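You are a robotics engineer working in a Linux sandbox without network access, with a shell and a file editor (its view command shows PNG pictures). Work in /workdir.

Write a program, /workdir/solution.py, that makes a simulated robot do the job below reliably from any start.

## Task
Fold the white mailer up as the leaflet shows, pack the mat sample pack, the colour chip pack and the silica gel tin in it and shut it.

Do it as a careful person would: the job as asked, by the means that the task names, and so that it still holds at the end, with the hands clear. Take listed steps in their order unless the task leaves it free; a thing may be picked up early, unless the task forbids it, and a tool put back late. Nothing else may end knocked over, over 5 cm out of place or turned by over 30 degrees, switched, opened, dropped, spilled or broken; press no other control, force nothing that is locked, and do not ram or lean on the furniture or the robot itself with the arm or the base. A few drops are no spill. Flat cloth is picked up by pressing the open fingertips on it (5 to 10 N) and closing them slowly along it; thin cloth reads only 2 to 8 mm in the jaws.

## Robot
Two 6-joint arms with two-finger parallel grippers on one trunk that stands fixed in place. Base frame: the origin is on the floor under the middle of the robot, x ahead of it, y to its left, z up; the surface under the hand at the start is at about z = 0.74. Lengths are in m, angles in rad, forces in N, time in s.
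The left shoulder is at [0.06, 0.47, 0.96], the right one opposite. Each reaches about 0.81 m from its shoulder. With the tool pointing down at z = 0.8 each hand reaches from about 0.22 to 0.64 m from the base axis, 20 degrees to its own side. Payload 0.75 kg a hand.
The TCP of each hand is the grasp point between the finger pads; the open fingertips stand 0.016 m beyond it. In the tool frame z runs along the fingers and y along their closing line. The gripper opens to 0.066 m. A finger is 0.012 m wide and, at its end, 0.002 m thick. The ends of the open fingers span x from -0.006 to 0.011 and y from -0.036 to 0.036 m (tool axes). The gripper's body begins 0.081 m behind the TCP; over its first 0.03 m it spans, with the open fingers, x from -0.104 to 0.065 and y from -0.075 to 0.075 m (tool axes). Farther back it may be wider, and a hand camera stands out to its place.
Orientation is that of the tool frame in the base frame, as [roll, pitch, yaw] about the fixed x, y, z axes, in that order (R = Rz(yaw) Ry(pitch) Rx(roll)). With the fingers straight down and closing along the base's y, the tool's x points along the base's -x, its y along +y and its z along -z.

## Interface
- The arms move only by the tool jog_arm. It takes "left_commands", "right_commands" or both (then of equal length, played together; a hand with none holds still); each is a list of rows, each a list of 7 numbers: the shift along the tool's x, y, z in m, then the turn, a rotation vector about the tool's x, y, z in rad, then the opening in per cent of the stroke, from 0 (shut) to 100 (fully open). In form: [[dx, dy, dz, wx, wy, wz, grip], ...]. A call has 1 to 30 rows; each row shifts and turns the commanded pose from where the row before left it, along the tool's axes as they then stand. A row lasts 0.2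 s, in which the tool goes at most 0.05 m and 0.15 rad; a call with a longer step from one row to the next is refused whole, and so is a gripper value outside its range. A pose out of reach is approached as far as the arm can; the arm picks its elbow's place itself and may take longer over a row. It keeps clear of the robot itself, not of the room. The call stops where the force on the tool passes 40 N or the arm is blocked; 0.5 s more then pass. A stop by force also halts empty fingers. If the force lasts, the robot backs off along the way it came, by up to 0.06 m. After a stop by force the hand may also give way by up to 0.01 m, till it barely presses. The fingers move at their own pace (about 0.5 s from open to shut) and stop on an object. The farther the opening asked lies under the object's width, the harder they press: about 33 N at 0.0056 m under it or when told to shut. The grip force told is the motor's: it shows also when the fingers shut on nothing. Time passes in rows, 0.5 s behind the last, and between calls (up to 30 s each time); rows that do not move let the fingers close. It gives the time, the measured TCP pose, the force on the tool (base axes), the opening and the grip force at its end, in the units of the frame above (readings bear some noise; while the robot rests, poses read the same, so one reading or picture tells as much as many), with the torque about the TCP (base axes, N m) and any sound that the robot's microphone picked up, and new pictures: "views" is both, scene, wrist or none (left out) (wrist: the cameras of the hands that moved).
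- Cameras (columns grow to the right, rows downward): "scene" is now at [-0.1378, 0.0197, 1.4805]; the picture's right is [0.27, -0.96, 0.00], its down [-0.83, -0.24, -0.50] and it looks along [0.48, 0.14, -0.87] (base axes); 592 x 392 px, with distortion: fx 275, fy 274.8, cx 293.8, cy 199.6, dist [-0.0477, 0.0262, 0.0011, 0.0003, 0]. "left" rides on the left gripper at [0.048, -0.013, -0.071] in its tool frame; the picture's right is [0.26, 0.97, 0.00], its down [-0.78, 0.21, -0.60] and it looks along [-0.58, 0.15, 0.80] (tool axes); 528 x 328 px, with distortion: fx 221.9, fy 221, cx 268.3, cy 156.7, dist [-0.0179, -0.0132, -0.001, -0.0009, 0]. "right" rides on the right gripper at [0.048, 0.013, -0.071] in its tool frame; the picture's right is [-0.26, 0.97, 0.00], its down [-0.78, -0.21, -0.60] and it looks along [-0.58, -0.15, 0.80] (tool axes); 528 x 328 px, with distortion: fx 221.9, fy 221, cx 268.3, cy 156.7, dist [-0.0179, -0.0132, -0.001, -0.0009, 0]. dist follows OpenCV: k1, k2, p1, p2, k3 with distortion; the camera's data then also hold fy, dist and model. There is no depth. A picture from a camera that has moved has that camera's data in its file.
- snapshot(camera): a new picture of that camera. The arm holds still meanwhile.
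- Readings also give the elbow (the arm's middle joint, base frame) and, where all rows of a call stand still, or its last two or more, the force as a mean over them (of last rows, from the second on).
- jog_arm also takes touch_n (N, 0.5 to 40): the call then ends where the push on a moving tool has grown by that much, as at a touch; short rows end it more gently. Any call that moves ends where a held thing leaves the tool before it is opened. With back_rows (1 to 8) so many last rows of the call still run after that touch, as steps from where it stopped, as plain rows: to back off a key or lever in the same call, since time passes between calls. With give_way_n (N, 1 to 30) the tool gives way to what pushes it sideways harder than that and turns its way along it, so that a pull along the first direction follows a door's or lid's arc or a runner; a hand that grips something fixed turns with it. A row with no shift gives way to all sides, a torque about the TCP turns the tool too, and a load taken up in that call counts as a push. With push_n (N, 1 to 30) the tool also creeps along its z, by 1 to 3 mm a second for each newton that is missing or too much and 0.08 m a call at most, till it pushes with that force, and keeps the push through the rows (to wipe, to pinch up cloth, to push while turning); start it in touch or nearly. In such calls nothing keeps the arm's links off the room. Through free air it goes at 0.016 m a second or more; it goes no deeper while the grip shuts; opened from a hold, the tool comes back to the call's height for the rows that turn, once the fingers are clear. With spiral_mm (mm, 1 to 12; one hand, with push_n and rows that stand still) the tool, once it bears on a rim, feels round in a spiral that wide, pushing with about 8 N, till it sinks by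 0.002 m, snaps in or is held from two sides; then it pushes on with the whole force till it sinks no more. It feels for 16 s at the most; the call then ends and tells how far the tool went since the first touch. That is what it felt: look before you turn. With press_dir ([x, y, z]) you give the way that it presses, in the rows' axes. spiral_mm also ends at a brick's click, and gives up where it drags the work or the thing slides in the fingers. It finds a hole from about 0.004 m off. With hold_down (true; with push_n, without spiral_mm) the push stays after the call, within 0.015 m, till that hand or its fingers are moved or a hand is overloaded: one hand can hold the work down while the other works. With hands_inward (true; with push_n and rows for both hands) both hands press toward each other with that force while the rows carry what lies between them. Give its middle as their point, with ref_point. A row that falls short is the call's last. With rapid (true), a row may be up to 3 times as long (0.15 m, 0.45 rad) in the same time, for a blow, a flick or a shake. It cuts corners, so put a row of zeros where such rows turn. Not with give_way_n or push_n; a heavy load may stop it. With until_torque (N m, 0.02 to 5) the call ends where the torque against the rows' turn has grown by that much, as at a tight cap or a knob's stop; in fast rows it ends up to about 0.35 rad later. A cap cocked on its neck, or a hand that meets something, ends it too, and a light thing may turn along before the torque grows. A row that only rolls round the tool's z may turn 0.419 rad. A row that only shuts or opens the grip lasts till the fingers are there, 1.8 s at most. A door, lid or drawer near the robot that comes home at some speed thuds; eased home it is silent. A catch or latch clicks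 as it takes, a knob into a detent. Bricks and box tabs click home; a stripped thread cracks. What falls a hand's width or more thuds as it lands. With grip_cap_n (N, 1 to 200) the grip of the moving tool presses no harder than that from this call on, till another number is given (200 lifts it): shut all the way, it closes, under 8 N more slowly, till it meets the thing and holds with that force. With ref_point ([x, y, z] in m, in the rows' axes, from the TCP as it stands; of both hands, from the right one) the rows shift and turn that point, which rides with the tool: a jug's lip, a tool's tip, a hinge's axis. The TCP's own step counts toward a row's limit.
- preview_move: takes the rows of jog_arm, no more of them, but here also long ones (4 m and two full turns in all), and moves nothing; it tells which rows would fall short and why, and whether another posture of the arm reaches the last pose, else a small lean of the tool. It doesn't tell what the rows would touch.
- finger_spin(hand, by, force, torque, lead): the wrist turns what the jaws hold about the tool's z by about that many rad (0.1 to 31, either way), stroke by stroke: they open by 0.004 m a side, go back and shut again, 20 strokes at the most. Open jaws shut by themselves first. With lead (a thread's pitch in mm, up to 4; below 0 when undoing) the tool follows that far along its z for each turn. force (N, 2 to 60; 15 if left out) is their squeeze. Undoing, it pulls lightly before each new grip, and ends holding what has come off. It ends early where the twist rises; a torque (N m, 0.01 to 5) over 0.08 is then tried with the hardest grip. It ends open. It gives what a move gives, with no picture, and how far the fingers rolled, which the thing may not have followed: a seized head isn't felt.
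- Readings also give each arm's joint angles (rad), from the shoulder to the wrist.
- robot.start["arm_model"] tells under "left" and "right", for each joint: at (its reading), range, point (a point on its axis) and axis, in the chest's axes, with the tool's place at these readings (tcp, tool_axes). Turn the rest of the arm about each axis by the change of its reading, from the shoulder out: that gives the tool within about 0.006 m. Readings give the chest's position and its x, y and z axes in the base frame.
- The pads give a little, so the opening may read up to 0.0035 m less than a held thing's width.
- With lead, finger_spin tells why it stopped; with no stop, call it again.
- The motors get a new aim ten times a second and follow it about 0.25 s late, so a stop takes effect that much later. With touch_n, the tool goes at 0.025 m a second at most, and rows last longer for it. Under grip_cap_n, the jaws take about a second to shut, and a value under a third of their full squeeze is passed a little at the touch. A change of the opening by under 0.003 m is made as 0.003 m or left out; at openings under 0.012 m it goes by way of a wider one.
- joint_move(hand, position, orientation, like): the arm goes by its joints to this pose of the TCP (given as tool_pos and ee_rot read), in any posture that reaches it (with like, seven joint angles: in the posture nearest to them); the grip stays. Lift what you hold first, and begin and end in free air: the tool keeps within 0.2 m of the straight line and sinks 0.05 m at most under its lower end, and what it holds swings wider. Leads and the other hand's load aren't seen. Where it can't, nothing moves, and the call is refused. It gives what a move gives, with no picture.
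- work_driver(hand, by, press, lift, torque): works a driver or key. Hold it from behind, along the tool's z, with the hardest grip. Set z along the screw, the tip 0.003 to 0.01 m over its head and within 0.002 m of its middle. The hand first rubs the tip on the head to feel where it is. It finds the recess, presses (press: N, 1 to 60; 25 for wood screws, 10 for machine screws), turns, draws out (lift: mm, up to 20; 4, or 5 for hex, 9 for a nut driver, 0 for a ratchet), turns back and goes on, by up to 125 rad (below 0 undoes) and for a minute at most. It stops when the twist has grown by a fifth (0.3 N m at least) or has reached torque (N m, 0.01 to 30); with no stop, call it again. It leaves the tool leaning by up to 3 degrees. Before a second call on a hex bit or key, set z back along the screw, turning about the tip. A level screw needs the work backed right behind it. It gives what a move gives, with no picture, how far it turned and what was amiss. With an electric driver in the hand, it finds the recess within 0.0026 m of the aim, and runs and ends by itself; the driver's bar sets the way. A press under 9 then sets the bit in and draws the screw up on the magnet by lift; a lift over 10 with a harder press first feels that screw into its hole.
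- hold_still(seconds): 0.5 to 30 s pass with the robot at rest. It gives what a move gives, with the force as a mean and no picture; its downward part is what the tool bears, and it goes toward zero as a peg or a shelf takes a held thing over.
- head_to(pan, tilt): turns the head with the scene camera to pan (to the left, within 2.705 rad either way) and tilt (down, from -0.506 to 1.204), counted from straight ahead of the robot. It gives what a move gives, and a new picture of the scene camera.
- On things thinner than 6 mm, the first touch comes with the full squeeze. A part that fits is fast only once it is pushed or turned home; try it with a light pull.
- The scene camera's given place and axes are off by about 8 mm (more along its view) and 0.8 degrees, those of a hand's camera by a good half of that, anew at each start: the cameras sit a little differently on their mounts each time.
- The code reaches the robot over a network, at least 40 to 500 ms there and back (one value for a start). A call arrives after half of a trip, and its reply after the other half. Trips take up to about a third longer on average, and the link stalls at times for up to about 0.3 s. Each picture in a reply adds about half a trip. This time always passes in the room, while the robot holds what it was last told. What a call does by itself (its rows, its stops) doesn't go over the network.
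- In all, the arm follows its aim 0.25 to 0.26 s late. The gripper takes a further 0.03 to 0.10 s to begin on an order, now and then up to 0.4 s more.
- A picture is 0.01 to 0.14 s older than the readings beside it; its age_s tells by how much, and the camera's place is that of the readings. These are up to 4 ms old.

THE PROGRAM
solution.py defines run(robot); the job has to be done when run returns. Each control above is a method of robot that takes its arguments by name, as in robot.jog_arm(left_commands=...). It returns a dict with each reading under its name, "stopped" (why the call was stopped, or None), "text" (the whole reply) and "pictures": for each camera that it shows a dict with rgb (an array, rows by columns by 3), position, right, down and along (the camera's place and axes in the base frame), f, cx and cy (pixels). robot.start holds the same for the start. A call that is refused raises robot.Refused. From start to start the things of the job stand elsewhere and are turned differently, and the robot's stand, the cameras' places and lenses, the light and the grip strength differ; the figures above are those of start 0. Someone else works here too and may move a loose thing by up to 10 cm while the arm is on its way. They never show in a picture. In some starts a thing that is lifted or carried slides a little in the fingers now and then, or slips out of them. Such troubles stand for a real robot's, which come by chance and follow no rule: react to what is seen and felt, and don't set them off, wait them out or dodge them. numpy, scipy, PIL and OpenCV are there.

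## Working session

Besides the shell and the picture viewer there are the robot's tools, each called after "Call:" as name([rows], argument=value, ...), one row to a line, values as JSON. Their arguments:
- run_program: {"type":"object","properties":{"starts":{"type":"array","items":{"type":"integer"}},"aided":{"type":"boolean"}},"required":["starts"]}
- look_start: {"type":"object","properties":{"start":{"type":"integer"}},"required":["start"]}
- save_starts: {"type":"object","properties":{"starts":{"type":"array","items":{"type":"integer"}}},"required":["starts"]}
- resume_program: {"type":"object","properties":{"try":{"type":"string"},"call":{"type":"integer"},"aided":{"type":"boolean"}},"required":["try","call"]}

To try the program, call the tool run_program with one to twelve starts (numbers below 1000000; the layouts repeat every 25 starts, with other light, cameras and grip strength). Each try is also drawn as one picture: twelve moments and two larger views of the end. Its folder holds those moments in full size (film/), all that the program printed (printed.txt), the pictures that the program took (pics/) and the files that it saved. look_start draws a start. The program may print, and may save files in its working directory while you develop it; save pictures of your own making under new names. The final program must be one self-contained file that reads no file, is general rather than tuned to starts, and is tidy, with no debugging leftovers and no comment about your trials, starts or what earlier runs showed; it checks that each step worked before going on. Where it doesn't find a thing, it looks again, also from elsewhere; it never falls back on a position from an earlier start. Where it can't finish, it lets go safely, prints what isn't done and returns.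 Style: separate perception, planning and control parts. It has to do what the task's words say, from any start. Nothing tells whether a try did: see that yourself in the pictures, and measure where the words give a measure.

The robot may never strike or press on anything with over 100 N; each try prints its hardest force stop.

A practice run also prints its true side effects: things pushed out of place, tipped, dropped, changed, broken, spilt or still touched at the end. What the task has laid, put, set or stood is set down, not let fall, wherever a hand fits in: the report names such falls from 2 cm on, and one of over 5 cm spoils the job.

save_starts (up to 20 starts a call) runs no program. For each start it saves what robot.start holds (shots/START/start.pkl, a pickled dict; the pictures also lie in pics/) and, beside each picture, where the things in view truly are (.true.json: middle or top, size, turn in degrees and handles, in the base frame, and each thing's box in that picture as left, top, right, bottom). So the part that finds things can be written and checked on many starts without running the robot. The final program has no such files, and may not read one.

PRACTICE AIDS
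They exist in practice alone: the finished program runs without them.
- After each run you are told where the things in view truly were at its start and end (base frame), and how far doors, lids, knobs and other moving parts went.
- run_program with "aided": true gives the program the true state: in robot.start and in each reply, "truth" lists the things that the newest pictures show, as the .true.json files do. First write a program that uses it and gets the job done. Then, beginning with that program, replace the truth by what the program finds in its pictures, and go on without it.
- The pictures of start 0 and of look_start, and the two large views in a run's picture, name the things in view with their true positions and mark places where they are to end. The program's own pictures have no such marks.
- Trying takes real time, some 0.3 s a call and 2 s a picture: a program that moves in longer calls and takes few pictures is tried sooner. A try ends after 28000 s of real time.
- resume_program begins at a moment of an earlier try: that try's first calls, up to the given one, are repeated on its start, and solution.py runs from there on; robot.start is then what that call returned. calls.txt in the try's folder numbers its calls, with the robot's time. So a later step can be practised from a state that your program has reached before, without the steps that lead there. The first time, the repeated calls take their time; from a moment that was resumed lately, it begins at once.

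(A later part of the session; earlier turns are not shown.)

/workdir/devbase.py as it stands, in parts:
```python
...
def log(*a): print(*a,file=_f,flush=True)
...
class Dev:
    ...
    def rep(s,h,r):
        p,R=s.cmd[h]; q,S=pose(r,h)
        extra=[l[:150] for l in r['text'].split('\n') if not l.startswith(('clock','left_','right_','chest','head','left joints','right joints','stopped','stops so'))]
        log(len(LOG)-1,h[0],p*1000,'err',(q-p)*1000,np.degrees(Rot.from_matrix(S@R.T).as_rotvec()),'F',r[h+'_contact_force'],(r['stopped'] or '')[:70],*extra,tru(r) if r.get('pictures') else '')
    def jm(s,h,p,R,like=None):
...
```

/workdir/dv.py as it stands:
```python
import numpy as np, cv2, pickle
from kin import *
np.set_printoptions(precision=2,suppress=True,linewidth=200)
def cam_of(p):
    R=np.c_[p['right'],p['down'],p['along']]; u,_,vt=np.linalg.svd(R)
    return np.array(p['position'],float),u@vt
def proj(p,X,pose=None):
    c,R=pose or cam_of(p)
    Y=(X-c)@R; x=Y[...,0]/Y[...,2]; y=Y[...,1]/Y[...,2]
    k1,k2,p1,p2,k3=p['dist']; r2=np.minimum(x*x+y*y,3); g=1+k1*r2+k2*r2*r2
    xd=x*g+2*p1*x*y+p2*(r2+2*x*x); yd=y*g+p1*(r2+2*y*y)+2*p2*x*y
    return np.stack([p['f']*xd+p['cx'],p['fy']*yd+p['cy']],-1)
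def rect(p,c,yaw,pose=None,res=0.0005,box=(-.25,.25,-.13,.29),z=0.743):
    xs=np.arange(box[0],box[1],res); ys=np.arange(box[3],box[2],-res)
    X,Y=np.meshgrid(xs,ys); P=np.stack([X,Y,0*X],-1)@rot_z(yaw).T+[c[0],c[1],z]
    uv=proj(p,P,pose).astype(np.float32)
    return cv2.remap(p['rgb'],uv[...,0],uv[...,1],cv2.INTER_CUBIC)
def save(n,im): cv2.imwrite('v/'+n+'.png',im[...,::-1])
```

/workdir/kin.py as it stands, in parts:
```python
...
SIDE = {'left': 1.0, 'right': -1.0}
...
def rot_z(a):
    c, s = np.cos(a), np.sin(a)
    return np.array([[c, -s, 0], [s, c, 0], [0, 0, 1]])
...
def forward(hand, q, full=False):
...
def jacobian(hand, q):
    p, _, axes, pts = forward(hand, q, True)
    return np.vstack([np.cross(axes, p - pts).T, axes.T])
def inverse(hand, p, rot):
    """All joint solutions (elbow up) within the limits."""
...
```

Call:
run_program(starts=[7,8,15], aided=true)

```text
start 7: the program ran to its end; ended at 412 s after 248 calls; force stops 0; side effects: none; picture: runs/008_start7/film.png
truly, at the start (base frame, m): white mailer middle [0.354, 0.041, 0.741], turned -92.0 degrees; mat sample pack middle [0.621, -0.254, 0.748], turned 118.0 degrees; white mailer inside top [0.358, 0.041, 0.743], turned -92.0 degrees; colour chip pack middle [0.417, 0.331, 0.748], turned -97.0 degrees; silica gel tin middle [0.554, 0.305, 0.748], turned -56.0 degrees; white mailer left inner wall middle [0.36, 0.237, 0.741], turned to 0.0 degrees (shut 90.0, open 0.0); white mailer right front ear middle [0.269, -0.075, 0.741], turned to -0.0 degrees (shut 90.0, open 0.0); white mailer right outer wall middle [0.351, -0.088, 0.741], turned to -0.0 degrees (shut 90.0, open 0.0); white mailer left wall top middle [0.359, 0.204, 0.741], turned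 to 0.0 degrees (shut 90.0, open 0.0); white mailer right wall top middle [0.35, -0.122, 0.741], turned to 0.0 degrees (shut 90.0, open 0.0); white mailer right inner wall middle [0.349, -0.155, 0.741], turned to 0.0 degrees (shut 90.0, open 0.0); white mailer front wall middle [0.272, 0.043, 0.741], turned to -0.0 degrees (shut 90.0, open 0.0); white mailer left back ear middle [0.439, 0.156, 0.741], turned to 0.0 degrees (shut 90.0, open 0.0); white mailer left outer wall middle [0.358, 0.17, 0.741], turned to -0.0 degrees (shut 90.0, open 0.0); white mailer left lid wing middle [0.522, 0.145, 0.741], turned to 0.0 degrees (shut 90.0, open 0.0); white mailer right back ear middle [0.433, -0.079, 0.741], turned to 0.0 degrees (shut 90.0, open 0.0)
truly, at the end (base frame, m): white mailer middle [0.354, 0.041, 0.741], turned -92.0 degrees; mat sample pack middle [0.621, -0.254, 0.748], turned 118.0 degrees; white mailer inside top [0.358, 0.041, 0.743], turned -92.0 degrees; colour chip pack middle [0.417, 0.331, 0.748], turned -97.0 degrees; silica gel tin middle [0.554, 0.305, 0.748], turned -56.0 degrees; white mailer left inner wall middle [0.36, 0.237, 0.741], turned to 0.0 degrees (shut 90.0, open 0.0); white mailer left wall top middle [0.359, 0.204, 0.741], turned to 0.0 degrees (shut 90.0, open 0.0); white mailer left outer wall middle [0.358, 0.17, 0.741], turned to -0.0 degrees (shut 90.0, open 0.0); white mailer left front ear middle [0.276, 0.161, 0.741], turned to -0.0 degrees (shut 90.0, open 0.0); white mailer right inner wall middle [0.349, -0.155, 0.741], turned to 0.0 degrees (shut 90.0, open 0.0); white mailer left back ear middle [0.439, 0.156, 0.741], turned to 0.0 degrees (shut 90.0, open 0.0); white mailer right wall top middle [0.35, -0.122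, 0.741], turned to 0.0 degrees (shut 90.0, open 0.0); white mailer right outer wall middle [0.351, -0.088, 0.741], turned to -0.0 degrees (shut 90.0, open 0.0); white mailer right front ear middle [0.269, -0.075, 0.741], turned to -0.0 degrees (shut 90.0, open 0.0); white mailer left lid wing middle [0.522, 0.145, 0.741], turned to 0.0 degrees (shut 90.0, open 0.0); white mailer right back ear middle [0.433, -0.079, 0.741], turned to 0.0 degrees (shut 90.0, open 0.0)
truly, parts that move: white mailer left inner wall turns from 90 (shut) to 0 (open) degrees: 0 at the start, 0 to 0 on the way, 0 at the end; white mailer right front ear turns from 90 (shut) to 0 (open) degrees: -0 at the start, -0 to -0 on the way, -0 at the end; white mailer right outer wall turns from 90 (shut) to 0 (open) degrees: -0 at the start, -0 to -0 on the way, -0 at the end; white mailer left wall top turns from 90 (shut) to 0 (open) degrees: 0 at the start, 0 to 0 on the way, 0 at the end; white mailer right wall top turns from 90 (shut) to 0 (open) degrees: 0 at the start, 0 to 0 on the way, 0 at the end; white mailer right inner wall turns from 90 (shut) to 0 (open) degrees: 0 at the start, 0 to 0 on the way, 0 at the end; white mailer front wall turns from 90 (shut) to 0 (open) degrees: -0 at the start, -0 to -0 on the way, -0 at the end; white mailer left back ear turns from 90 (shut) to 0 (open) degrees: 0 at the start, 0 to 0 on the way, 0 at the end

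start 8: the program ran to its end; ended at 388 s after 248 calls; force stops 0; side effects: none; picture: runs/008_start8/film.png
truly, at the start (base frame, m): white mailer middle [0.353, 0.098, 0.741], turned -87.0 degrees; mat sample pack middle [0.463, -0.273, 0.748], turned 69.0 degrees; white mailer inside top [0.357, 0.098, 0.743], turned -87.0 degrees; colour chip pack middle [0.42, 0.376, 0.748], turned -178.0 degrees; silica gel tin middle [0.547, 0.313, 0.748], turned -76.0 degrees; white mailer right front ear middle [0.277, -0.024, 0.741], turned to -0.0 degrees (shut 90.0, open 0.0); white mailer right wall top middle [0.361, -0.065, 0.741], turned to 0.0 degrees (shut 90.0, open 0.0); white mailer right outer wall middle [0.359, -0.031, 0.741], turned to -0.0 degrees (shut 90.0, open 0.0); white mailer right inner wall middle [0.362, -0.098, 0.741], turned to 0.0 degrees (shut 90.0, open 0.0); white mailer left inner wall middle [0.344, 0.294, 0.741], turned to 0.0 degrees (shut 90.0, open 0.0); white mailer left wall top middle [0.346, 0.26, 0.741], turned to 0.0 degrees (shut 90.0, open 0.0); white mailer front wall middle [0.27, 0.094, 0.741], turned to -0.0 degrees (shut 90.0, open 0.0); white mailer left outer wall middle [0.347, 0.227, 0.741], turned to -0.0 degrees (shut 90.0, open 0.0); white mailer right back ear middle [0.44, -0.016, 0.741], turned to 0.0 degrees (shut 90.0, open 0.0); white mailer left back ear middle [0.429, 0.219, 0.741], turned to 0.0 degrees (shut 90.0, open 0.0); white mailer left front ear middle [0.266, 0.212, 0.741], turned to -0.0 degrees (shut 90.0, open 0.0)
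truly, at the end (base frame, m): white mailer middle [0.353, 0.098, 0.741], turned -87.0 degrees; mat sample pack middle [0.463, -0.273, 0.748], turned 69.0 degrees; white mailer inside top [0.357, 0.098, 0.743], turned -87.0 degrees; colour chip pack middle [0.42, 0.376, 0.748], turned -178.0 degrees; silica gel tin middle [0.547, 0.313, 0.748], turned -76.0 degrees; white mailer left inner wall middle [0.344, 0.294, 0.741], turned to 0.0 degrees (shut 90.0, open 0.0); white mailer left wall top middle [0.346, 0.26, 0.741], turned to 0.0 degrees (shut 90.0, open 0.0); white mailer left outer wall middle [0.347, 0.227, 0.741], turned to -0.0 degrees (shut 90.0, open 0.0); white mailer left front ear middle [0.266, 0.212, 0.741], turned to -0.0 degrees (shut 90.0, open 0.0); white mailer left back ear middle [0.429, 0.219, 0.741], turned to 0.0 degrees (shut 90.0, open 0.0); white mailer left lid wing middle [0.512, 0.215, 0.741], turned to 0.0 degrees (shut 90.0, open 0.0); white mailer front wall middle [0.27, 0.094, 0.741], turned to -0.0 degrees (shut 90.0, open 0.0); white mailer right inner wall middle [0.362, -0.098, 0.741], turned to 0.0 degrees (shut 90.0, open 0.0); white mailer back wall middle [0.436, 0.102, 0.741], turned to -0.0 degrees (shut 90.0, open 0.0); white mailer right wall top middle [0.361, -0.065, 0.741], turned to 0.0 degrees (shut 90.0, open 0.0)
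truly, parts that move: white mailer right front ear turns from 90 (shut) to 0 (open) degrees: -0 at the start, -0 to -0 on the way, -0 at the end; white mailer right wall top turns from 90 (shut) to 0 (open) degrees: 0 at the start, 0 to 0 on the way, 0 at the end; white mailer right outer wall turns from 90 (shut) to 0 (open) degrees: -0 at the start, -0 to -0 on the way, -0 at the end; white mailer right inner wall turns from 90 (shut) to 0 (open) degrees: 0 at the start, 0 to 0 on the way, 0 at the end; white mailer left inner wall turns from 90 (shut) to 0 (open) degrees: 0 at the start, 0 to 0 on the way, 0 at the end; white mailer left wall top turns from 90 (shut) to 0 (open) degrees: 0 at the start, 0 to 0 on the way, 0 at the end; white mailer front wall turns from 90 (shut) to 0 (open) degrees: -0 at the start, -0 to -0 on the way, -0 at the end; white mailer left outer wall turns from 90 (shut) to 0 (open) degrees: -0 at the start, -0 to -0 on the way, -0 at the end

start 15: the program ran to its end; ended at 403 s after 248 calls; force stops 0; side effects: none; picture: runs/008_start15/film.png
truly, at the start (base frame, m): white mailer middle [0.388, 0.041, 0.741], turned -66.0 degrees; mat sample pack middle [0.534, -0.23, 0.748], turned -137.0 degrees; white mailer inside top [0.392, 0.043, 0.743], turned -66.0 degrees; colour chip pack middle [0.456, 0.432, 0.748], turned 26.0 degrees; silica gel tin middle [0.631, 0.436, 0.748], turned 129.0 degrees; white mailer front wall middle [0.313, 0.008, 0.741], turned to -0.0 degrees (shut 90.0, open 0.0); white mailer right front ear middle [0.362, -0.1, 0.741], turned to -0.0 degrees (shut 90.0, open 0.0); white mailer right outer wall middle [0.441, -0.076, 0.741], turned to -0.0 degrees (shut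 90.0, open 0.0); white mailer right wall top middle [0.455, -0.107, 0.741], turned to 0.0 degrees (shut 90.0, open 0.0); white mailer right inner wall middle [0.469, -0.138, 0.741], turned to 0.0 degrees (shut 90.0, open 0.0); white mailer left inner wall middle [0.308, 0.221, 0.741], turned to 0.0 degrees (shut 90.0, open 0.0); white mailer right back ear middle [0.511, -0.033, 0.741], turned to 0.0 degrees (shut 90.0, open 0.0); white mailer back wall middle [0.464, 0.075, 0.741], turned to -0.0 degrees (shut 90.0, open 0.0); white mailer left wall top middle [0.322, 0.19, 0.741], turned to 0.0 degrees (shut 90.0, open 0.0); white mailer left back ear middle [0.415, 0.183, 0.741], turned to 0.0 degrees (shut 90.0, open 0.0); white mailer left outer wall middle [0.336, 0.159, 0.741], turned to -0.0 degrees (shut 90.0, open 0.0)
truly, at the end (base frame, m): white mailer middle [0.388, 0.041, 0.741], turned -66.0 degrees; mat sample pack middle [0.534, -0.23, 0.748], turned -137.0 degrees; white mailer inside top [0.392, 0.043, 0.743], turned -66.0 degrees; colour chip pack middle [0.456, 0.432, 0.748], turned 26.0 degrees; silica gel tin middle [0.631, 0.436, 0.748], turned 129.0 degrees; white mailer left inner wall middle [0.308, 0.221, 0.741], turned to 0.0 degrees (shut 90.0, open 0.0); white mailer left wall top middle [0.322, 0.19, 0.741], turned to 0.0 degrees (shut 90.0, open 0.0); white mailer left outer wall middle [0.336, 0.159, 0.741], turned to -0.0 degrees (shut 90.0, open 0.0); white mailer left back ear middle [0.415, 0.183, 0.741], turned to 0.0 degrees (shut 90.0, open 0.0); white mailer left lid wing middle [0.494, 0.209, 0.741], turned to 0.0 degrees (shut 90.0, open 0.0); white mailer left front ear middle [0.266, 0.116, 0.741], turned to -0.0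 degrees (shut 90.0, open 0.0); white mailer right front ear middle [0.362, -0.1, 0.741], turned to -0.0 degrees (shut 90.0, open 0.0); white mailer right inner wall middle [0.469, -0.138, 0.741], turned to 0.0 degrees (shut 90.0, open 0.0); white mailer right wall top middle [0.455, -0.107, 0.741], turned to 0.0 degrees (shut 90.0, open 0.0); white mailer right outer wall middle [0.441, -0.076, 0.741], turned to -0.0 degrees (shut 90.0, open 0.0)
truly, parts that move: white mailer front wall turns from 90 (shut) to 0 (open) degrees: -0 at the start, -0 to -0 on the way, -0 at the end; white mailer right front ear turns from 90 (shut) to 0 (open) degrees: -0 at the start, -0 to -0 on the way, -0 at the end; white mailer right outer wall turns from 90 (shut) to 0 (open) degrees: -0 at the start, -0 to -0 on the way, -0 at the end; white mailer right wall top turns from 90 (shut) to 0 (open) degrees: 0 at the start, 0 to 0 on the way, 0 at the end; white mailer right inner wall turns from 90 (shut) to 0 (open) degrees: 0 at the start, 0 to 0 on the way, 0 at the end; white mailer left inner wall turns from 90 (shut) to 0 (open) degrees: 0 at the start, 0 to 0 on the way, 0 at the end; white mailer right back ear turns from 90 (shut) to 0 (open) degrees: 0 at the start, 0 to 0 on the way, 0 at the end; white mailer back wall turns from 90 (shut) to 0 (open) degrees: -0 at the start, -0 to -0 on the way, -0 at the end
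```

```bash
cd /workdir; ls runs; for d in $(ls -d runs/* | tail -3); do grep -c . $d/log.txt; grep -i -E "refus|reach|Error|^time" $d/log.txt | cut -c1-200 | head -5; done
```

```text
003_start7
004_start7
005_start7
006_start7
007_start7
008_start15
008_start7
008_start8
245
time 171.10023403167725
245
time 172.2012083530426
245
time 170.44474935531616
```

```bash
cd /workdir; cat > calib1.py <<'EOF'
from dv import *
import sys
from scipy.ndimage import map_coordinates, gaussian_filter
from scipy.optimize import least_squares
half=[(12,-112.7),(94,-112.7),None,(96,-111.2),(117.5,-110),(142.7,-95.7),(142.7,-58),None,(146,-53.8),(158,-53.8),None,(161,-49.6),(224.7,-47),(224.7,-40),None,(224.7,-15),(224.7,15),None,(224.7,40),(224.7,47),(161,49.6),None,(158,53.8),(146,53.8),None,(142.7,58),(142.7,95.7),(117.5,110),None,(112,127.5),(125,141),(138.5,158.5),(138,189.5),(90,206.4),None,(82.4,218),(82.4,245),None,(58,268),(0,268)]
S=[];N=[]
for a,b in zip(half[:-1],half[1:]):
    if a is None or b is None: continue
    a=np.array(a,float);b=np.array(b,float);n=max(2,int(np.linalg.norm(b-a)/4));d=(b-a)/np.linalg.norm(b-a)
    for t in (np.arange(n)+.5)/n:
        for s in (1,-1): S.append((a+t*(b-a))*[s,1]);N.append(np.array([d[1],-d[0]])*[s,1])
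S=np.c_[np.array(S)/1000,np.zeros(len(S))];N=np.c_[N,np.zeros(len(S))]
def fit(p,c,yaw,z=0.7428):
    X=S@rot_z(yaw).T+[c[0],c[1],z]; Nn=N@rot_z(yaw).T
    im=p['rgb'].astype(float); B=gaussian_filter(im[...,2],0.8);Rr=gaussian_filter(im[...,0],0.8)
    c0,R0=cam_of(p); x=np.zeros(6)
    P=lambda x:(c0+x[:3],Rot.from_rotvec(x[3:]).as_matrix()@R0)
    for w in (28,22,15,10,6,4,3,3):
        uv=proj(p,X,P(x)); T=np.cross([0,0,1],Nn); t=proj(p,X+T*1e-3,P(x))-uv; n=np.c_[t[:,1],-t[:,0]];n/=np.linalg.norm(n,axis=1)[:,None]
        n*=np.sign(((proj(p,X+Nn*1e-3,P(x))-uv)*n).sum(1))[:,None]
        ss=np.arange(-w-3,w+3.01,.5); G=uv[:,None]+ss[None,:,None]*n[:,None]
        b=map_coordinates(B,[G[...,1],G[...,0]],order=1,cval=np.nan); r=map_coordinates(Rr,[G[...,1],G[...,0]],order=1,cval=np.nan)
        g=b[:,5:-7]-b[:,7:-5]; okc=(r[:,12:]>1.4*b[:,12:])&(r[:,12:]>60)&(b[:,:-12]>0.75*r[:,:-12])&(b[:,:-12]>90)
        g=np.nan_to_num(g); k=np.argmax(g*okc,1); i=np.arange(len(k)); ok=(g*okc)[i,k]>8; ok&=(k>0)&(k<g.shape[1]-1); k=np.clip(k,1,g.shape[1]-2)
        d=ss[6:-6][k]+.5*np.clip(.5*(g[i,k-1]-g[i,k+1])/(g[i,k-1]-2*g[i,k]+g[i,k+1]-1e-9),-1,1)
        tg=uv+d[:,None]*n
        f=lambda x:np.r_[((proj(p,X[ok],P(x))-tg[ok])*n[ok]).sum(1),x[:3]/0.02,x[3:]/0.1]
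        s=least_squares(f,x,loss='cauchy',f_scale=w/5); x=s.x
    return P(x),x,np.median(abs(f(x))),ok.sum(),s.jac.T@s.jac/(0.6**2)
def true_box(r):
    T={t['name']:t for t in r['truth']}; m=T['white mailer']; c=np.array(m['centre'][:2]); ys=[]
    for n,s in (('left',-1),('right',1)):
        for k in ('inner wall','wall top','outer wall'):
            t=T.get(f'white mailer {n} {k}')
            if t:
                for q in [t['centre'],t['pivot']]+t.get('handles',[]): d=s*(np.array(q[:2])-c); ys.append(d*np.linalg.norm(d))
    d=np.sum(ys,0); return c,np.arctan2(d[1],d[0])
if __name__=='__main__':
  for st in (7,8,15):
    L=pickle.load(open(f'runs/008_start{st}/log.pkl','rb')); c,yaw=true_box(L[0]); out=[]
    CM={i:cm for i,h,cm in pickle.load(open(f'runs/008_start{st}/cm.pkl','rb'))}
    for i,r in enumerate(L):
        for h in SIDE:
            p=r.get('pictures',{}).get(h)
            if p is None or i==0: continue
            ps,x,m,n,H=fit(p,c,yaw)
            if n<90 or m>0.4: continue
            def Q(r): 
                P=np.array(r[h+'_tool_pos']);S_=Rot.from_euler('xyz',r[h+'_ee_rot']).as_matrix();q=np.delete(r[h+'_joint angles'],2)
                return P,S_,min(inverse(h,P,S_),key=lambda a:abs(a-q).sum())
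            P,S_,q=Q(r); qc=min(inverse(h,*CM[i]),key=lambda a:abs(a-q).sum())
            out.append(dict(h=h,i=i,P=P,S=S_,q=q,qc=qc,q1=Q(L[i-1])[2],q2=Q(L[i-2])[2],cam=cam_of(p),true=ps,H=H,m=m,n=n))
    print(st,len(out),np.degrees(yaw)); pickle.dump(out,open(f'cal{st}.pkl','wb'))
EOF
time python3 calib1.py
cat > calib2.py <<'EOF'
from dv import *
from scipy.optimize import least_squares
def grav(h,q):
    p,R,ax,pt=forward(h,q,True); s,e,w=pt[0],pt[2],pt[3]
    ms=[(0.79,s+.72*(e-s),1),(0.32,e+.35*(w-e),2),(0.41,e+.85*(w-e),3),(0.115,w+R[:,2]*.047,4),(0.65,w+R[:,2]*.10-R[:,0]*0.015,5)]
    return np.array([sum(m*np.cross(c-pt[j],[0,0,-9.81])@ax[j] for m,c,k in ms if k>=j) for j in range(6)])
def feats(d):
    g=grav(d['h'],d['q']); return dict(off=np.ones(6),grav=g,gsign=np.tanh(g/0.05),dirn=np.tanh((d['q']-d['q1'])/0.004),err=(d['qc']-d['q'])*100,sin=np.sin(d['q']),cos=np.cos(d['q']))
for st in (7,8,15):
  D0=pickle.load(open(f'cal{st}.pkl','rb'))
  for h in SIDE:
    D=[d for d in D0 if d['h']==h]; F=[feats(d) for d in D]
    W=[np.linalg.cholesky(np.linalg.inv(np.linalg.inv(d['H'])+np.diag([.001**2]*3+[.004**2]*3))).T for d in D]
    for use in ([],['off'],['off','grav'],['off','grav','dirn'],['off','grav','gsign','dirn','err'],['off','grav','dirn','sin','cos']):
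        def res(x,raw=False):
            o=[]
            for d,f,w in zip(D,F,W):
                dq=sum((x[6+6*k:12+6*k]*f[u] for k,u in enumerate(use)),np.zeros(6))
                p,R=forward(h,d['q']+dq); c=d['S'].T@(d['cam'][0]-d['P'])+x[:3]; Rc=Rot.from_rotvec(x[3:6]).as_matrix()@d['S'].T@d['cam'][1]
                e=np.r_[d['true'][0]-(p+R@c),Rot.from_matrix(d['true'][1]@(R@Rc).T).as_rotvec()]
                o.append(np.r_[e[:3]+np.cross(e[3:],p-d['true'][0]),e[3:]] if raw else w@e)
            return np.array(o) if raw else np.r_[np.ravel(o),x[:3]/.005,x[3:6]/.01,x[6:]/.05]
        x=least_squares(res,np.zeros(6+6*len(use)),loss='soft_l1').x; e=res(x,True)
        print(st,h[0],len(D),'+'.join(use),'rms',1.48*np.median(abs(e[:,:3]),0)*1000,np.degrees(1.48*np.median(abs(e[:,3:]),0)))
        if len(use)==3:
            print('     mount',x[:3]*1000,np.degrees(x[3:6]),*[f'{u} {np.round(x[6+6*k:12+6*k]*1000)}' for k,u in enumerate(use)])
EOF
time python3 calib2.py
```

```text
7 69 -91.60979924665831
8 78 -87.33852583133897
15 66 -65.85450491694363
7 l 34  rms [1.84 3.53 1.41] [1.89 0.54 0.36]
7 l 34 off rms [0.52 1.   0.72] [0.15 0.13 0.13]
7 l 34 off+grav rms [0.38 0.76 0.46] [0.22 0.14 0.13]
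7 l 34 off+grav+dirn rms [0.33 0.85 0.35] [0.22 0.14 0.14]
     mount [-0.03 -1.24 -1.07] [ 0.48 -0.58 -0.03] off [ -2. -11.   0.  19. -23.  34.] grav [-0.  1.  3.  2. -1. -1.] dirn [ 0. -0. -1. -0. -0.  0.]
7 l 34 off+grav+gsign+dirn+err rms [0.34 0.87 0.36] [0.22 0.14 0.13]
7 l 34 off+grav+dirn+sin+cos rms [0.38 0.69 0.31] [0.19 0.14 0.15]
7 r 35  rms [2.91 2.19 2.49] [2.11 0.85 0.9 ]
7 r 35 off rms [1.08 1.14 1.15] [0.3  0.25 0.2 ]
7 r 35 off+grav rms [1.23 1.13 1.15] [0.29 0.23 0.23]
7 r 35 off+grav+dirn rms [1.11 1.09 0.98] [0.29 0.22 0.17]
     mount [-0.65  1.12  3.51] [ 0.1  -0.01  0.03] off [ 12.  19. -14. -42.  30.  38.] grav [  0.  -0.  -3.   9. -10.  85.] dirn [-0. -1. -1. -1. -1. -2.]
7 r 35 off+grav+gsign+dirn+err rms [1.33 1.34 1.09] [0.22 0.19 0.17]
7 r 35 off+grav+dirn+sin+cos rms [0.83 0.72 1.15] [0.24 0.2  0.26]
8 l 39  rms [2.9  3.27 1.4 ] [3.2  0.76 0.6 ]
8 l 39 off rms [1.07 2.17 1.06] [0.19 0.15 0.24]
8 l 39 off+grav rms [0.94 1.86 0.87] [0.24 0.14 0.19]
8 l 39 off+grav+dirn rms [0.86 1.9  0.75] [0.2  0.18 0.17]
     mount [ 2.61 -1.98  1.45] [ 0.06  0.04 -0.05] off [ -6. -21.  10.  37. -27.  11.] grav [ -0.   1.   3.  17.   3. -25.] dirn [-1. -1. -2. -3. -2. -1.]
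8 l 39 off+grav+gsign+dirn+err rms [0.81 1.88 0.89] [0.19 0.18 0.19]
8 l 39 off+grav+dirn+sin+cos rms [0.6  1.15 0.78] [0.23 0.18 0.17]
8 r 39  rms [1.35 1.55 0.87] [1.28 0.75 0.35]
8 r 39 off rms [1.02 1.24 0.66] [0.16 0.25 0.18]
8 r 39 off+grav rms [1.01 1.25 0.63] [0.17 0.24 0.16]
8 r 39 off+grav+dirn rms [0.63 1.08 0.68] [0.15 0.13 0.14]
     mount [-1.73 -1.   -5.8 ] [-0.01  0.49 -0.02] off [  4.  13. -18. -22.   5.  16.] grav [-0. -0.  3.  1.  0. 27.] dirn [-1. -1. -1. -3. -2. -1.]
8 r 39 off+grav+gsign+dirn+err rms [0.51 0.95 0.57] [0.17 0.16 0.11]
8 r 39 off+grav+dirn+sin+cos rms [0.71 0.7  0.64] [0.15 0.12 0.16]
15 l 33  rms [1.26 1.89 1.58] [0.94 0.84 0.43]
15 l 33 off rms [1.14 1.14 0.99] [0.17 0.16 0.16]
15 l 33 off+grav rms [1.04 1.18 1.15] [0.15 0.17 0.14]
15 l 33 off+grav+dirn rms [0.68 1.24 0.87] [0.17 0.19 0.18]
     mount [ 2.1   0.97 -4.48] [ 0.13 -0.47 -0.07] off [  8.   8.  -1. -22.  -7.  20.] grav [ 0. -0. -0. -1.  4. 31.] dirn [-1. -1. -2. -2. -2. -1.]
15 l 33 off+grav+gsign+dirn+err rms [0.67 1.2  0.91] [0.17 0.17 0.16]
15 l 33 off+grav+dirn+sin+cos rms [0.55 0.9  0.67] [0.17 0.13 0.15]
15 r 33  rms [1.25 4.3  1.41] [0.54 1.73 0.29]
15 r 33 off rms [0.76 1.17 0.91] [0.16 0.11 0.2 ]
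15 r 33 off+grav rms [0.72 1.11 1.04] [0.17 0.09 0.17]
15 r 33 off+grav+dirn rms [0.64 0.93 0.9 ] [0.18 0.15 0.12]
     mount [-2.39 -0.87  6.12] [-0.16  0.11 -0.04] off [-12.  -5.  -5.  30.   8. -21.] grav [ 0.  0.  2.  2.  3. 26.] dirn [-1. -1. -1. -2. -2. -0.]
15 r 33 off+grav+gsign+dirn+err rms [0.49 0.66 0.95] [0.16 0.14 0.16]
15 r 33 off+grav+dirn+sin+cos rms [0.63 0.62 0.79] [0.16 0.12 0.12]
real	0m28.590s
user	0m28.165s
sys	0m0.592s

real	1m36.546s
user	1m41.275s
sys	0m0.088s
```

```bash
cd /workdir
cat > t.py <<'EOF'
from dv import *
import re
src=open('calib2.py').read(); exec(src[src.index('def grav'):src.index('def feats')])
for st in (7,8,15):
    L=pickle.load(open(f'runs/008_start{st}/log.pkl','rb')); CM=pickle.load(open(f'runs/008_start{st}/cm.pkl','rb'))
    for h in SIDE:
        rows=[]
        def Q(r):
            P=np.array(r[h+'_tool_pos']);S_=Rot.from_euler('xyz',r[h+'_ee_rot']).as_matrix();q=np.delete(r[h+'_joint angles'],2)
            c=inverse(h,P,S_); return min(c,key=lambda a:abs(a-q).sum()) if c else q
        for i,hh,cm in CM:
            if hh!=h: continue
            q=Q(L[i]);q1=Q(L[i-1]);qc=min(inverse(h,*cm),key=lambda a:abs(a-q).sum())
            rows.append((q-qc,q-q1,grav(h,q)))
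        E,Dq,G=[np.array(a) for a in zip(*rows)]
        s=''
        for j in range(6):
            k=(abs(Dq[:,j])>0.008)&(abs(Dq[:,j])<0.2); sg=np.sign(Dq[k,j])
            A=np.c_[sg,G[k,j]] if j>0 else np.c_[sg]
            if j in(1,2): A=np.c_[A,sg*abs(G[k,j])]
            x=np.linalg.lstsq(A,E[k,j],rcond=None)[0]; s+=f' j{j+1} {np.round(x*1000,1)} sd {np.std(E[k,j]-A@x)*1000:.1f}'
        print(st,h[0],s)
print(G.mean(0),G.std(0))
ims=[]
for h in SIDE:
    a=np.array([pickle.load(open(f'shots/{i}/start.pkl','rb'))['pictures'][h]['rgb'].max(2)<70 for i in range(25)]).mean(0)
    p=pickle.load(open('shots/0/start.pkl','rb'));P=np.array(p[h+'_tool_pos']);S_=Rot.from_euler('xyz',p[h+'_ee_rot']).as_matrix()
    im=cv2.resize(np.dstack([255-a*200]*3).astype(np.uint8),None,fx=1.7,fy=1.7)
    for x in (-.006,0,.011):
        for y in (-.033,.033):
            for z in (0,.008,.016): cv2.circle(im,tuple((proj(p['pictures'][h],P+S_@[x,y,z])*1.7).astype(int).tolist()),2,(255,0,0) if z==.016 else (0,0,255),-1)
    ims.append(im); c,R=cam_of(p['pictures'][h]); print(h,S_.T@(c-P)*1000,np.round(S_.T@R,4).tolist())
save('a',np.hstack(ims))
EOF
python3 t.py
```

```text
7 l  j1 [-2.6] sd 1.6 j2 [-0.8  2.6 -1.9] sd 2.8 j3 [-2.6  2.4 -1.8] sd 5.4 j4 [-3.4 13.1] sd 5.0 j5 [-3.7 -0.2] sd 4.9 j6 [-3.2 29.4] sd 6.1
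7 r  j1 [-1.7] sd 1.7 j2 [ 0.9  2.6 -2.1] sd 3.3 j3 [-8.8  2.8 -0.3] sd 7.2 j4 [-3.6 13.5] sd 4.0 j5 [-4.8  4.8] sd 4.9 j6 [-3.4 15.1] sd 4.9
8 l  j1 [-2.6] sd 1.7 j2 [-5.6  2.6 -1.2] sd 2.3 j3 [-9.1  2.3  0.4] sd 4.8 j4 [-4.  10.2] sd 3.2 j5 [-3.9  8.9] sd 3.8 j6 [-3.1 18.3] sd 3.5
8 r  j1 [-1.8] sd 2.0 j2 [-22.    2.5   0.7] sd 5.5 j3 [-6.6  2.7 -0.6] sd 5.9 j4 [-5.1  9.3] sd 3.7 j5 [-4.9 -0.9] sd 4.5 j6 [-4.3  9.1] sd 4.8
15 l  j1 [-2.2] sd 1.6 j2 [-4.   2.5 -1.5] sd 3.0 j3 [-7.8  3.  -0.1] sd 6.0 j4 [-3.5 17.9] sd 4.6 j5 [-4.9 -2.5] sd 4.9 j6 [-3.  57.1] sd 4.6
15 r  j1 [-1.1] sd 1.4 j2 [-2.7  2.6 -1.5] sd 2.5 j3 [-28.5   2.2   5.8] sd 5.0 j4 [-4. 14.] sd 3.4 j5 [-3.9  7.3] sd 4.3 j6 [-3.8 51. ] sd 4.0
[ 0.    8.39  3.51 -0.04  0.14  0.  ] [0.   0.64 0.16 0.13 0.09 0.03]
left [ 47.87 -12.34 -70.63] [[0.2557, -0.776, -0.5766], [0.9668, 0.2066, 0.1506], [0.0022, -0.5959, 0.803]]
right [ 47.21  12.46 -71.37] [[-0.2555, -0.7769, -0.5754], [0.9668, -0.2047, -0.153], [0.0011, -0.5954, 0.8034]]
```

View /workdir/v/a.png

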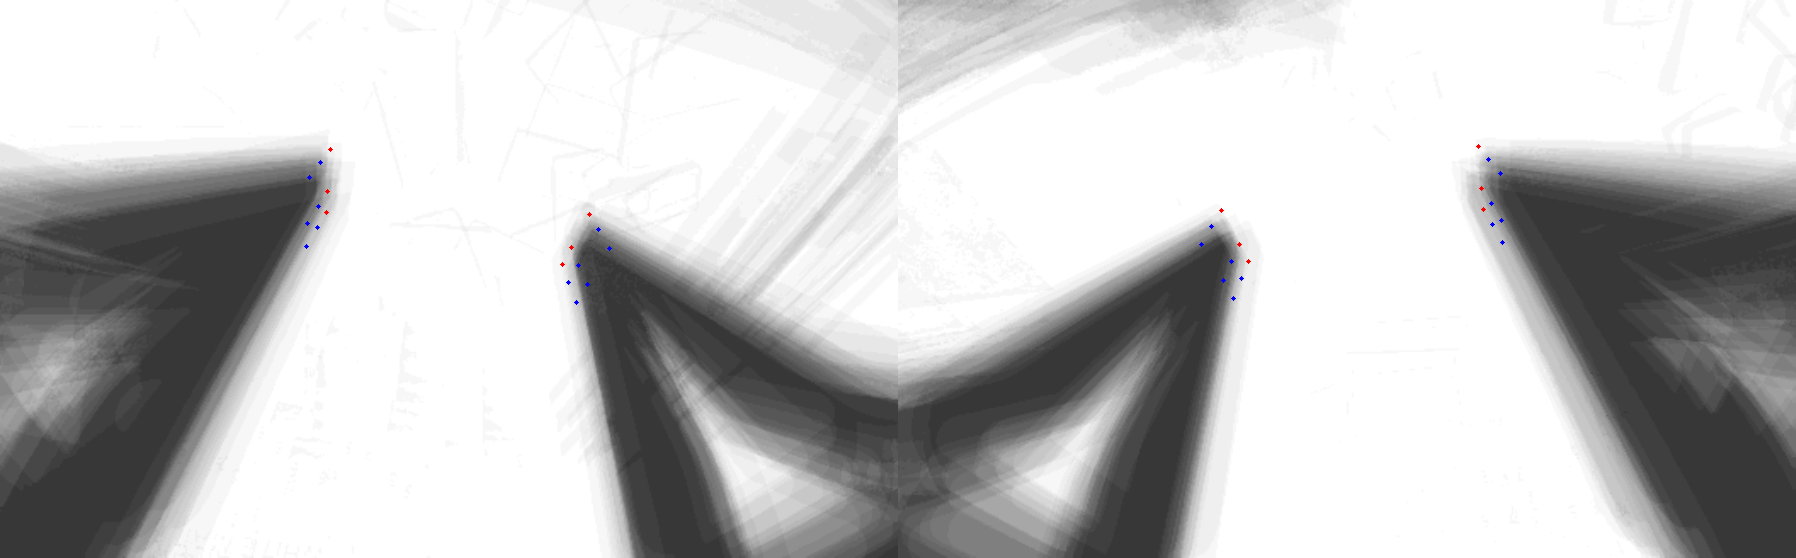

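```bash
cd /workdir; cat > calib3.py <<'EOF'
from dv import *
from scipy.optimize import least_squares
from scipy.ndimage import map_coordinates, gaussian_filter
from scipy.spatial import ConvexHull
P=[]
for i in range(25):
    d=pickle.load(open(f'shots/{i}/start.pkl','rb'))
    for h in SIDE:
        p=d['pictures'][h];T=np.array(d[h+'_tool_pos']);S_=Rot.from_euler('xyz',d[h+'_ee_rot']).as_matrix();c,R=cam_of(p)
        P.append(dict(h=h,p=p,c=S_.T@(c-T),R=S_.T@R,g=gaussian_filter(np.minimum(p['rgb'].max(2).astype(float),110),0.8),op=d[h+'_opening']))
for h in SIDE:
    c=np.array([a['c'] for a in P if a['h']==h]);R=Rot.from_matrix([a['R'] for a in P if a['h']==h]); print(h,c.mean(0)*1000,c.std(0)*1000,np.round(R.mean().as_matrix(),4).tolist(),np.degrees((R*R.mean().inv()).as_rotvec()).std(0))
    for a in P:
        if a['h']==h: a['c']=c.mean(0);a['R']=R.mean().as_matrix()
def verts(s,f,op):
    zt,x0,x1,y0,y1,X0,X1,Y0,Y1=s
    return np.array([[x,f*(op*500+y),zt] for x in(x0,x1) for y in(y0,y1)]+[[x,f*(op*500+y),zt-35] for x in(X0,X1) for y in(Y0,Y1)])/1000
def cam(a,m): return a['c']+m[:3]/1000,Rot.from_rotvec(m[3:]/1000).as_matrix()@a['R']
s=np.array([14,-2,9,0,1,-16,15,2,15.]); M=np.zeros((50,6))
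for w in (16,12,8,5,3,3,3):
    obs=[]
    for a,m in zip(P,M):
        o=[]
        for f in (1,-1):
            V=verts(s,f,a['op']);uv=proj(a['p'],V,cam(a,m));hv=ConvexHull(uv).vertices
            for i,j in zip(hv,np.roll(hv,-1)):
                if i>3 and j>3: continue
                L=np.linalg.norm(uv[j]-uv[i])
                if L<8: continue
                t=(np.arange(int(L/3))+.5)/int(L/3); t=t[(t*L>3)&((1-t)*L>3)]; u=proj(a['p'],V[i]+t[:,None]*(V[j]-V[i]),cam(a,m)); n=np.array([1,-1])*(uv[j]-uv[i])[::-1]/L
                ss=np.arange(-w,w+.1,.25);G=u[:,None]+ss[None,:,None]*n; b=map_coordinates(a['g'],[G[...,1],G[...,0]],order=1,mode='nearest'); g=b[:,4:]-b[:,:-4]; k=g.argmax(1)
                for tt,uu,kk,gg in zip(t,u,k,g.max(1)):
                    if gg>14: o.append((f,i,j,tt,*(uu+ss[kk+2]*n),*n))
        obs.append(np.array(o))
    def r1(s,a,m,o):
        V=verts(s,1,a['op']);X=V[o[:,1].astype(int)]*(1-o[:,3:4])+V[o[:,2].astype(int)]*o[:,3:4];X[:,1]*=o[:,0]
        return ((proj(a['p'],X,cam(a,m))-o[:,4:6])*o[:,6:8]).sum(1)
    for it in range(3):
        n=9+300;H=np.zeros((n,n));g=np.zeros(n)
        for k,(a,m,o) in enumerate(zip(P,M,obs)):
            r=r1(s,a,m,o);J=np.c_[np.array([r1(s+e*.01,a,m,o)-r for e in np.eye(9)]).T/.01,np.array([r1(s,a,m+e*.01,o)-r for e in np.eye(6)]).T/.01]
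            W=1/(1+(r/(w/4))**2)/1.5**2; ix=np.r_[:9,9+6*k:15+6*k];H[np.ix_(ix,ix)]+=J.T@(J*W[:,None]);g[ix]+=J.T@(W*r)
        pr=np.r_[np.ones(9)/9,np.tile([1/9]*3+[1/30]*3,50)];x=np.r_[s-[14,-2,9,0,1,-16,15,2,15.],M.ravel()]
        d=-np.linalg.solve(H+np.diag(pr),g+pr*x);s=s+d[:9];M+=d[9:].reshape(50,6)
    print(w,s,np.median(np.concatenate([abs(r1(s,a,m,o)) for a,m,o in zip(P,M,obs)])),M.mean(0),M.std(0))
for i in (7,8,15): print(i,M[2*i],M[2*i+1])
EOF
python3 calib3.py
cat > t.py <<'EOF'
from dv import *
from scipy.optimize import least_squares
src=open('calib2.py').read(); exec(src[src.index('def grav'):src.index('def feats')])
rows=[]
for st in (7,8,15):
    L=pickle.load(open(f'runs/008_start{st}/log.pkl','rb')); CM=pickle.load(open(f'runs/008_start{st}/cm.pkl','rb'))
    for n,(i,h,cm) in enumerate(CM):
        def Q(r):
            P=np.array(r[h+'_tool_pos']);S_=Rot.from_euler('xyz',r[h+'_ee_rot']).as_matrix();q=np.delete(r[h+'_joint angles'],2)
            c=inverse(h,P,S_); return min(c,key=lambda a:abs(a-q).sum()) if c else q
        q=Q(L[i]);q1=Q(L[i-1]);qc=min(inverse(h,*cm),key=lambda a:abs(a-q).sum())
        rows.append((q,q1,qc,grav(h,q),np.ones(6)*(n%3)))
q,q1,qc,G,K=[np.array(a) for a in zip(*rows)]
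for kk,sel in (('jm',K[:,0]==0),('jog',K[:,0]>0)):
  for j in range(6):
    def f(x):
        c=qc[sel,j]+(x[0]*G[sel,j]+x[4])/1000; d=(x[1]+x[2]*abs(G[sel,j]))/1000
        return (q[sel,j]-c-np.clip((q1[sel,j]-c)*x[3],-d,d))*1000
    s=least_squares(lambda x:np.r_[f(x),x[4]*.3],[2,5,0,.9,0],loss='soft_l1');print(kk,j+1,s.x,'sd',1.48*np.median(abs(f(s.x))),np.std(f(s.x)))
EOF
python3 t.py
```

```text
left [ 47.99 -12.66 -70.81] [0.67 0.63 0.13] [[0.2559, -0.7756, -0.577], [0.9667, 0.2053, 0.1528], [-0.0001, -0.5968, 0.8024]] [0.07 0.06 0.06]
right [ 47.89  12.75 -71.18] [0.78 0.75 0.33] [[-0.2559, -0.7756, -0.5771], [0.9667, -0.2053, -0.1527], [-0.0, -0.597, 0.8023]] [0.07 0.07 0.06]
16 [ 10.88   1.3   10.29  -1.64  -0.37 -11.43  17.26   1.55  14.59] 0.21530160477678034 [-0.23  0.15  0.06 -0.71  0.04  1.71] [3.11 2.3  4.38 2.88 3.16 4.55]
12 [ 8.51  2.54 11.4  -2.69 -1.58 -9.79 18.49  0.5  13.39] 0.2036351241013785 [-0.33  0.14  0.11 -1.1  -0.06  2.2 ] [3.15 2.34 4.42 3.04 3.8  4.71]
8 [  9.81   1.87  10.9   -2.19  -1.21 -10.4   18.07   0.95  13.56] 0.23060346805652854 [-0.29  0.16  0.08 -0.99 -0.05  2.32] [3.21 2.3  4.42 2.9  3.03 5.05]
5 [  9.69   1.91  10.91  -2.22  -1.18 -10.29  18.1    0.89  13.6 ] 0.23149641710893598 [-0.29  0.14  0.09 -0.95 -0.05  2.  ] [3.24 2.3  4.42 2.79 2.46 4.31]
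3 [  9.65   1.94  10.96  -2.24  -1.28 -10.28  18.1    0.88  13.63] 0.2377865116395969 [-0.29  0.13  0.09 -0.96 -0.05  1.87] [3.24 2.3  4.4  2.66 2.26 4.19]
3 [  9.59   1.97  10.96  -2.26  -1.25 -10.25  18.14   0.86  13.6 ] 0.24090666098391744 [-0.3   0.13  0.09 -0.92 -0.05  1.88] [3.24 2.3  4.39 2.68 2.28 4.22]
3 [  9.63   1.95  10.96  -2.25  -1.24 -10.28  18.12   0.88  13.63] 0.24225554291043394 [-0.29  0.13  0.09 -0.92 -0.05  1.86] [3.24 2.3  4.38 2.66 2.28 4.21]
7 [ 0.02 -0.79 -3.01  4.23 -2.56 -4.88] [-0.11 -0.39  4.8   0.39  2.89 -1.05]
8 [ 2.88 -0.72  0.33  0.93  1.45  1.28] [-0.68 -2.1  -4.43 -3.31  2.05  7.98]
15 [ 2.21  1.53 -4.59  0.25 -3.36 -2.39] [-1.97 -1.58  6.21  0.12  2.78 -3.18]
jm 1 [ 2.    1.78 -1.65  2.33  0.07] sd 1.59424747987285 1.9358631358141394
jm 2 [2.43 3.05 1.51 0.92 1.91] sd 2.055006879895292 2.188916643061067
jm 3 [ 3.82  6.38  0.31  4.06 -5.41] sd 3.160867370667045 3.9712755096002232
jm 4 [11.18  3.19  4.92  0.05  0.06] sd 3.0523423782760237 3.3541767170689774
jm 5 [2.56 3.6  3.83 0.02 0.05] sd 3.495155556366083 3.747827344168239
jm 6 [ 22.7    4.5  -41.79   0.9   -0.14] sd 4.065250785242266 4.059597150463834
jog 1 [ 2.    2.29 28.8   0.89  0.01] sd 1.6625835227696628 1.6538832509073178
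jog 2 [2.42 3.89 1.49 0.92 1.25] sd 2.2219816276491007 2.773209949206833
jog 3 [ 3.54  5.03  1.25  0.44 -3.33] sd 4.575941474942166 5.929435125839874
jog 4 [12.29  5.28 -2.4   0.13 -0.26] sd 3.4907347809700022 3.9199046867889997
jog 5 [ 4.6   5.17 -1.89  0.23 -0.46] sd 4.14650510708475 4.575393723217201
jog 6 [32.25  3.67 11.6   0.11 -0.26] sd 4.533304156150308 4.776920075144693
```

```bash
cd /workdir; sed -i 's/pr=np.r_\[np.ones(9)\/9,/pr=np.r_[1\/9,1\/9,1\/9,1e6,1\/9,1\/9,1\/9,1\/9,1\/9,/; s/a\[.c.\]=c.mean(0)/a["c"]=np.array([.048,-.013*SIDE[h],-.071])/' calib3.py; python3 calib3.py | tail -4
cat > t.py <<'EOF'
from dv import *
import re
src=open('calib2.py').read(); exec(src[src.index('def grav'):src.index('def feats')])
E=[];T=[]
for run in ('006','007'):
    L=pickle.load(open(f'runs/{run}_start7/log.pkl','rb'))
    for l in open(f'runs/{run}_start7/log.txt'):
        m=re.match(r'(\d+) ([lr]) \[(.*?)\] err \[(.*?)\] \[(.*?)\] F',l)
        if not m or 'stopped' in l or (run=='007' and m[2]=='l'): continue
        h='left' if m[2]=='l' else 'right'; r=L[int(m[1])]
        P=np.array(r[h+'_tool_pos']);S=Rot.from_euler('xyz',r[h+'_ee_rot']).as_matrix();q=np.delete(r[h+'_joint angles'],2)
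        pc=np.array(m[3].split(),float)/1000; Rc=Rot.from_rotvec(-np.radians(np.array(m[5].split(),float))).as_matrix()@S
        nn=lambda c:min(c,key=lambda a:abs(a-q).sum())
        q=nn(inverse(h,P,S));e=q-nn(inverse(h,pc,Rc));tau=jacobian(h,q).T@np.r_[r[h+'_contact_force'],r[h+'_torque']]
        e=e*1000-grav(h,q)*[0,2.55,2.6,12,4,20]
        E.append(e);T.append(tau)
E=np.array(E);T=np.array(T)
for j in range(6): c=np.polyfit(T[:,j],E[:,j],1);print(j+1,c,'sd',np.std(E[:,j]-np.polyval(c,T[:,j])),T[:,j].min(),T[:,j].max())
EOF
python3 t.py
```

```text
3 [ 15.51  -1.11   8.61  -0.     0.94 -13.11  15.88   3.01  15.5 ] 0.24410685887400557 [-0.09  0.16 -0.03 -0.98 -0.02  1.66] [3.52 2.3  4.53 2.45 1.96 4.08]
7 [ 0.3  -1.4  -3.15  4.11 -1.85 -4.46] [ 0.11  0.25  4.94  0.25  2.5  -0.81]
8 [ 3.38 -1.42  0.59  1.    1.49  0.65] [-0.47 -1.59 -4.94 -3.29  1.54  8.02]
15 [ 2.6   1.06 -4.72  0.48 -2.82 -2.66] [-1.87 -1.02  6.49 -0.45  2.15 -2.61]
1 [12.84 -6.96] sd 8.345659746927794 -4.772499999999999 0.4561400000000001
2 [ 3.95 -6.22] sd 11.990765520200188 -8.22790869647149 1.7068237226711362
3 [5.96 2.55] sd 6.56165108682724 -2.0509521063028524 3.2550661007110784
4 [26.62  1.05] sd 13.242228346601856 -0.7446724229418094 0.5379179063665456
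5 [9.78 9.55] sd 18.095510778350313 -2.2430087046130045 3.985542500249015
6 [122.15   2.11] sd 18.6435876811913 -0.14441899512825124 0.1437857713003705
```

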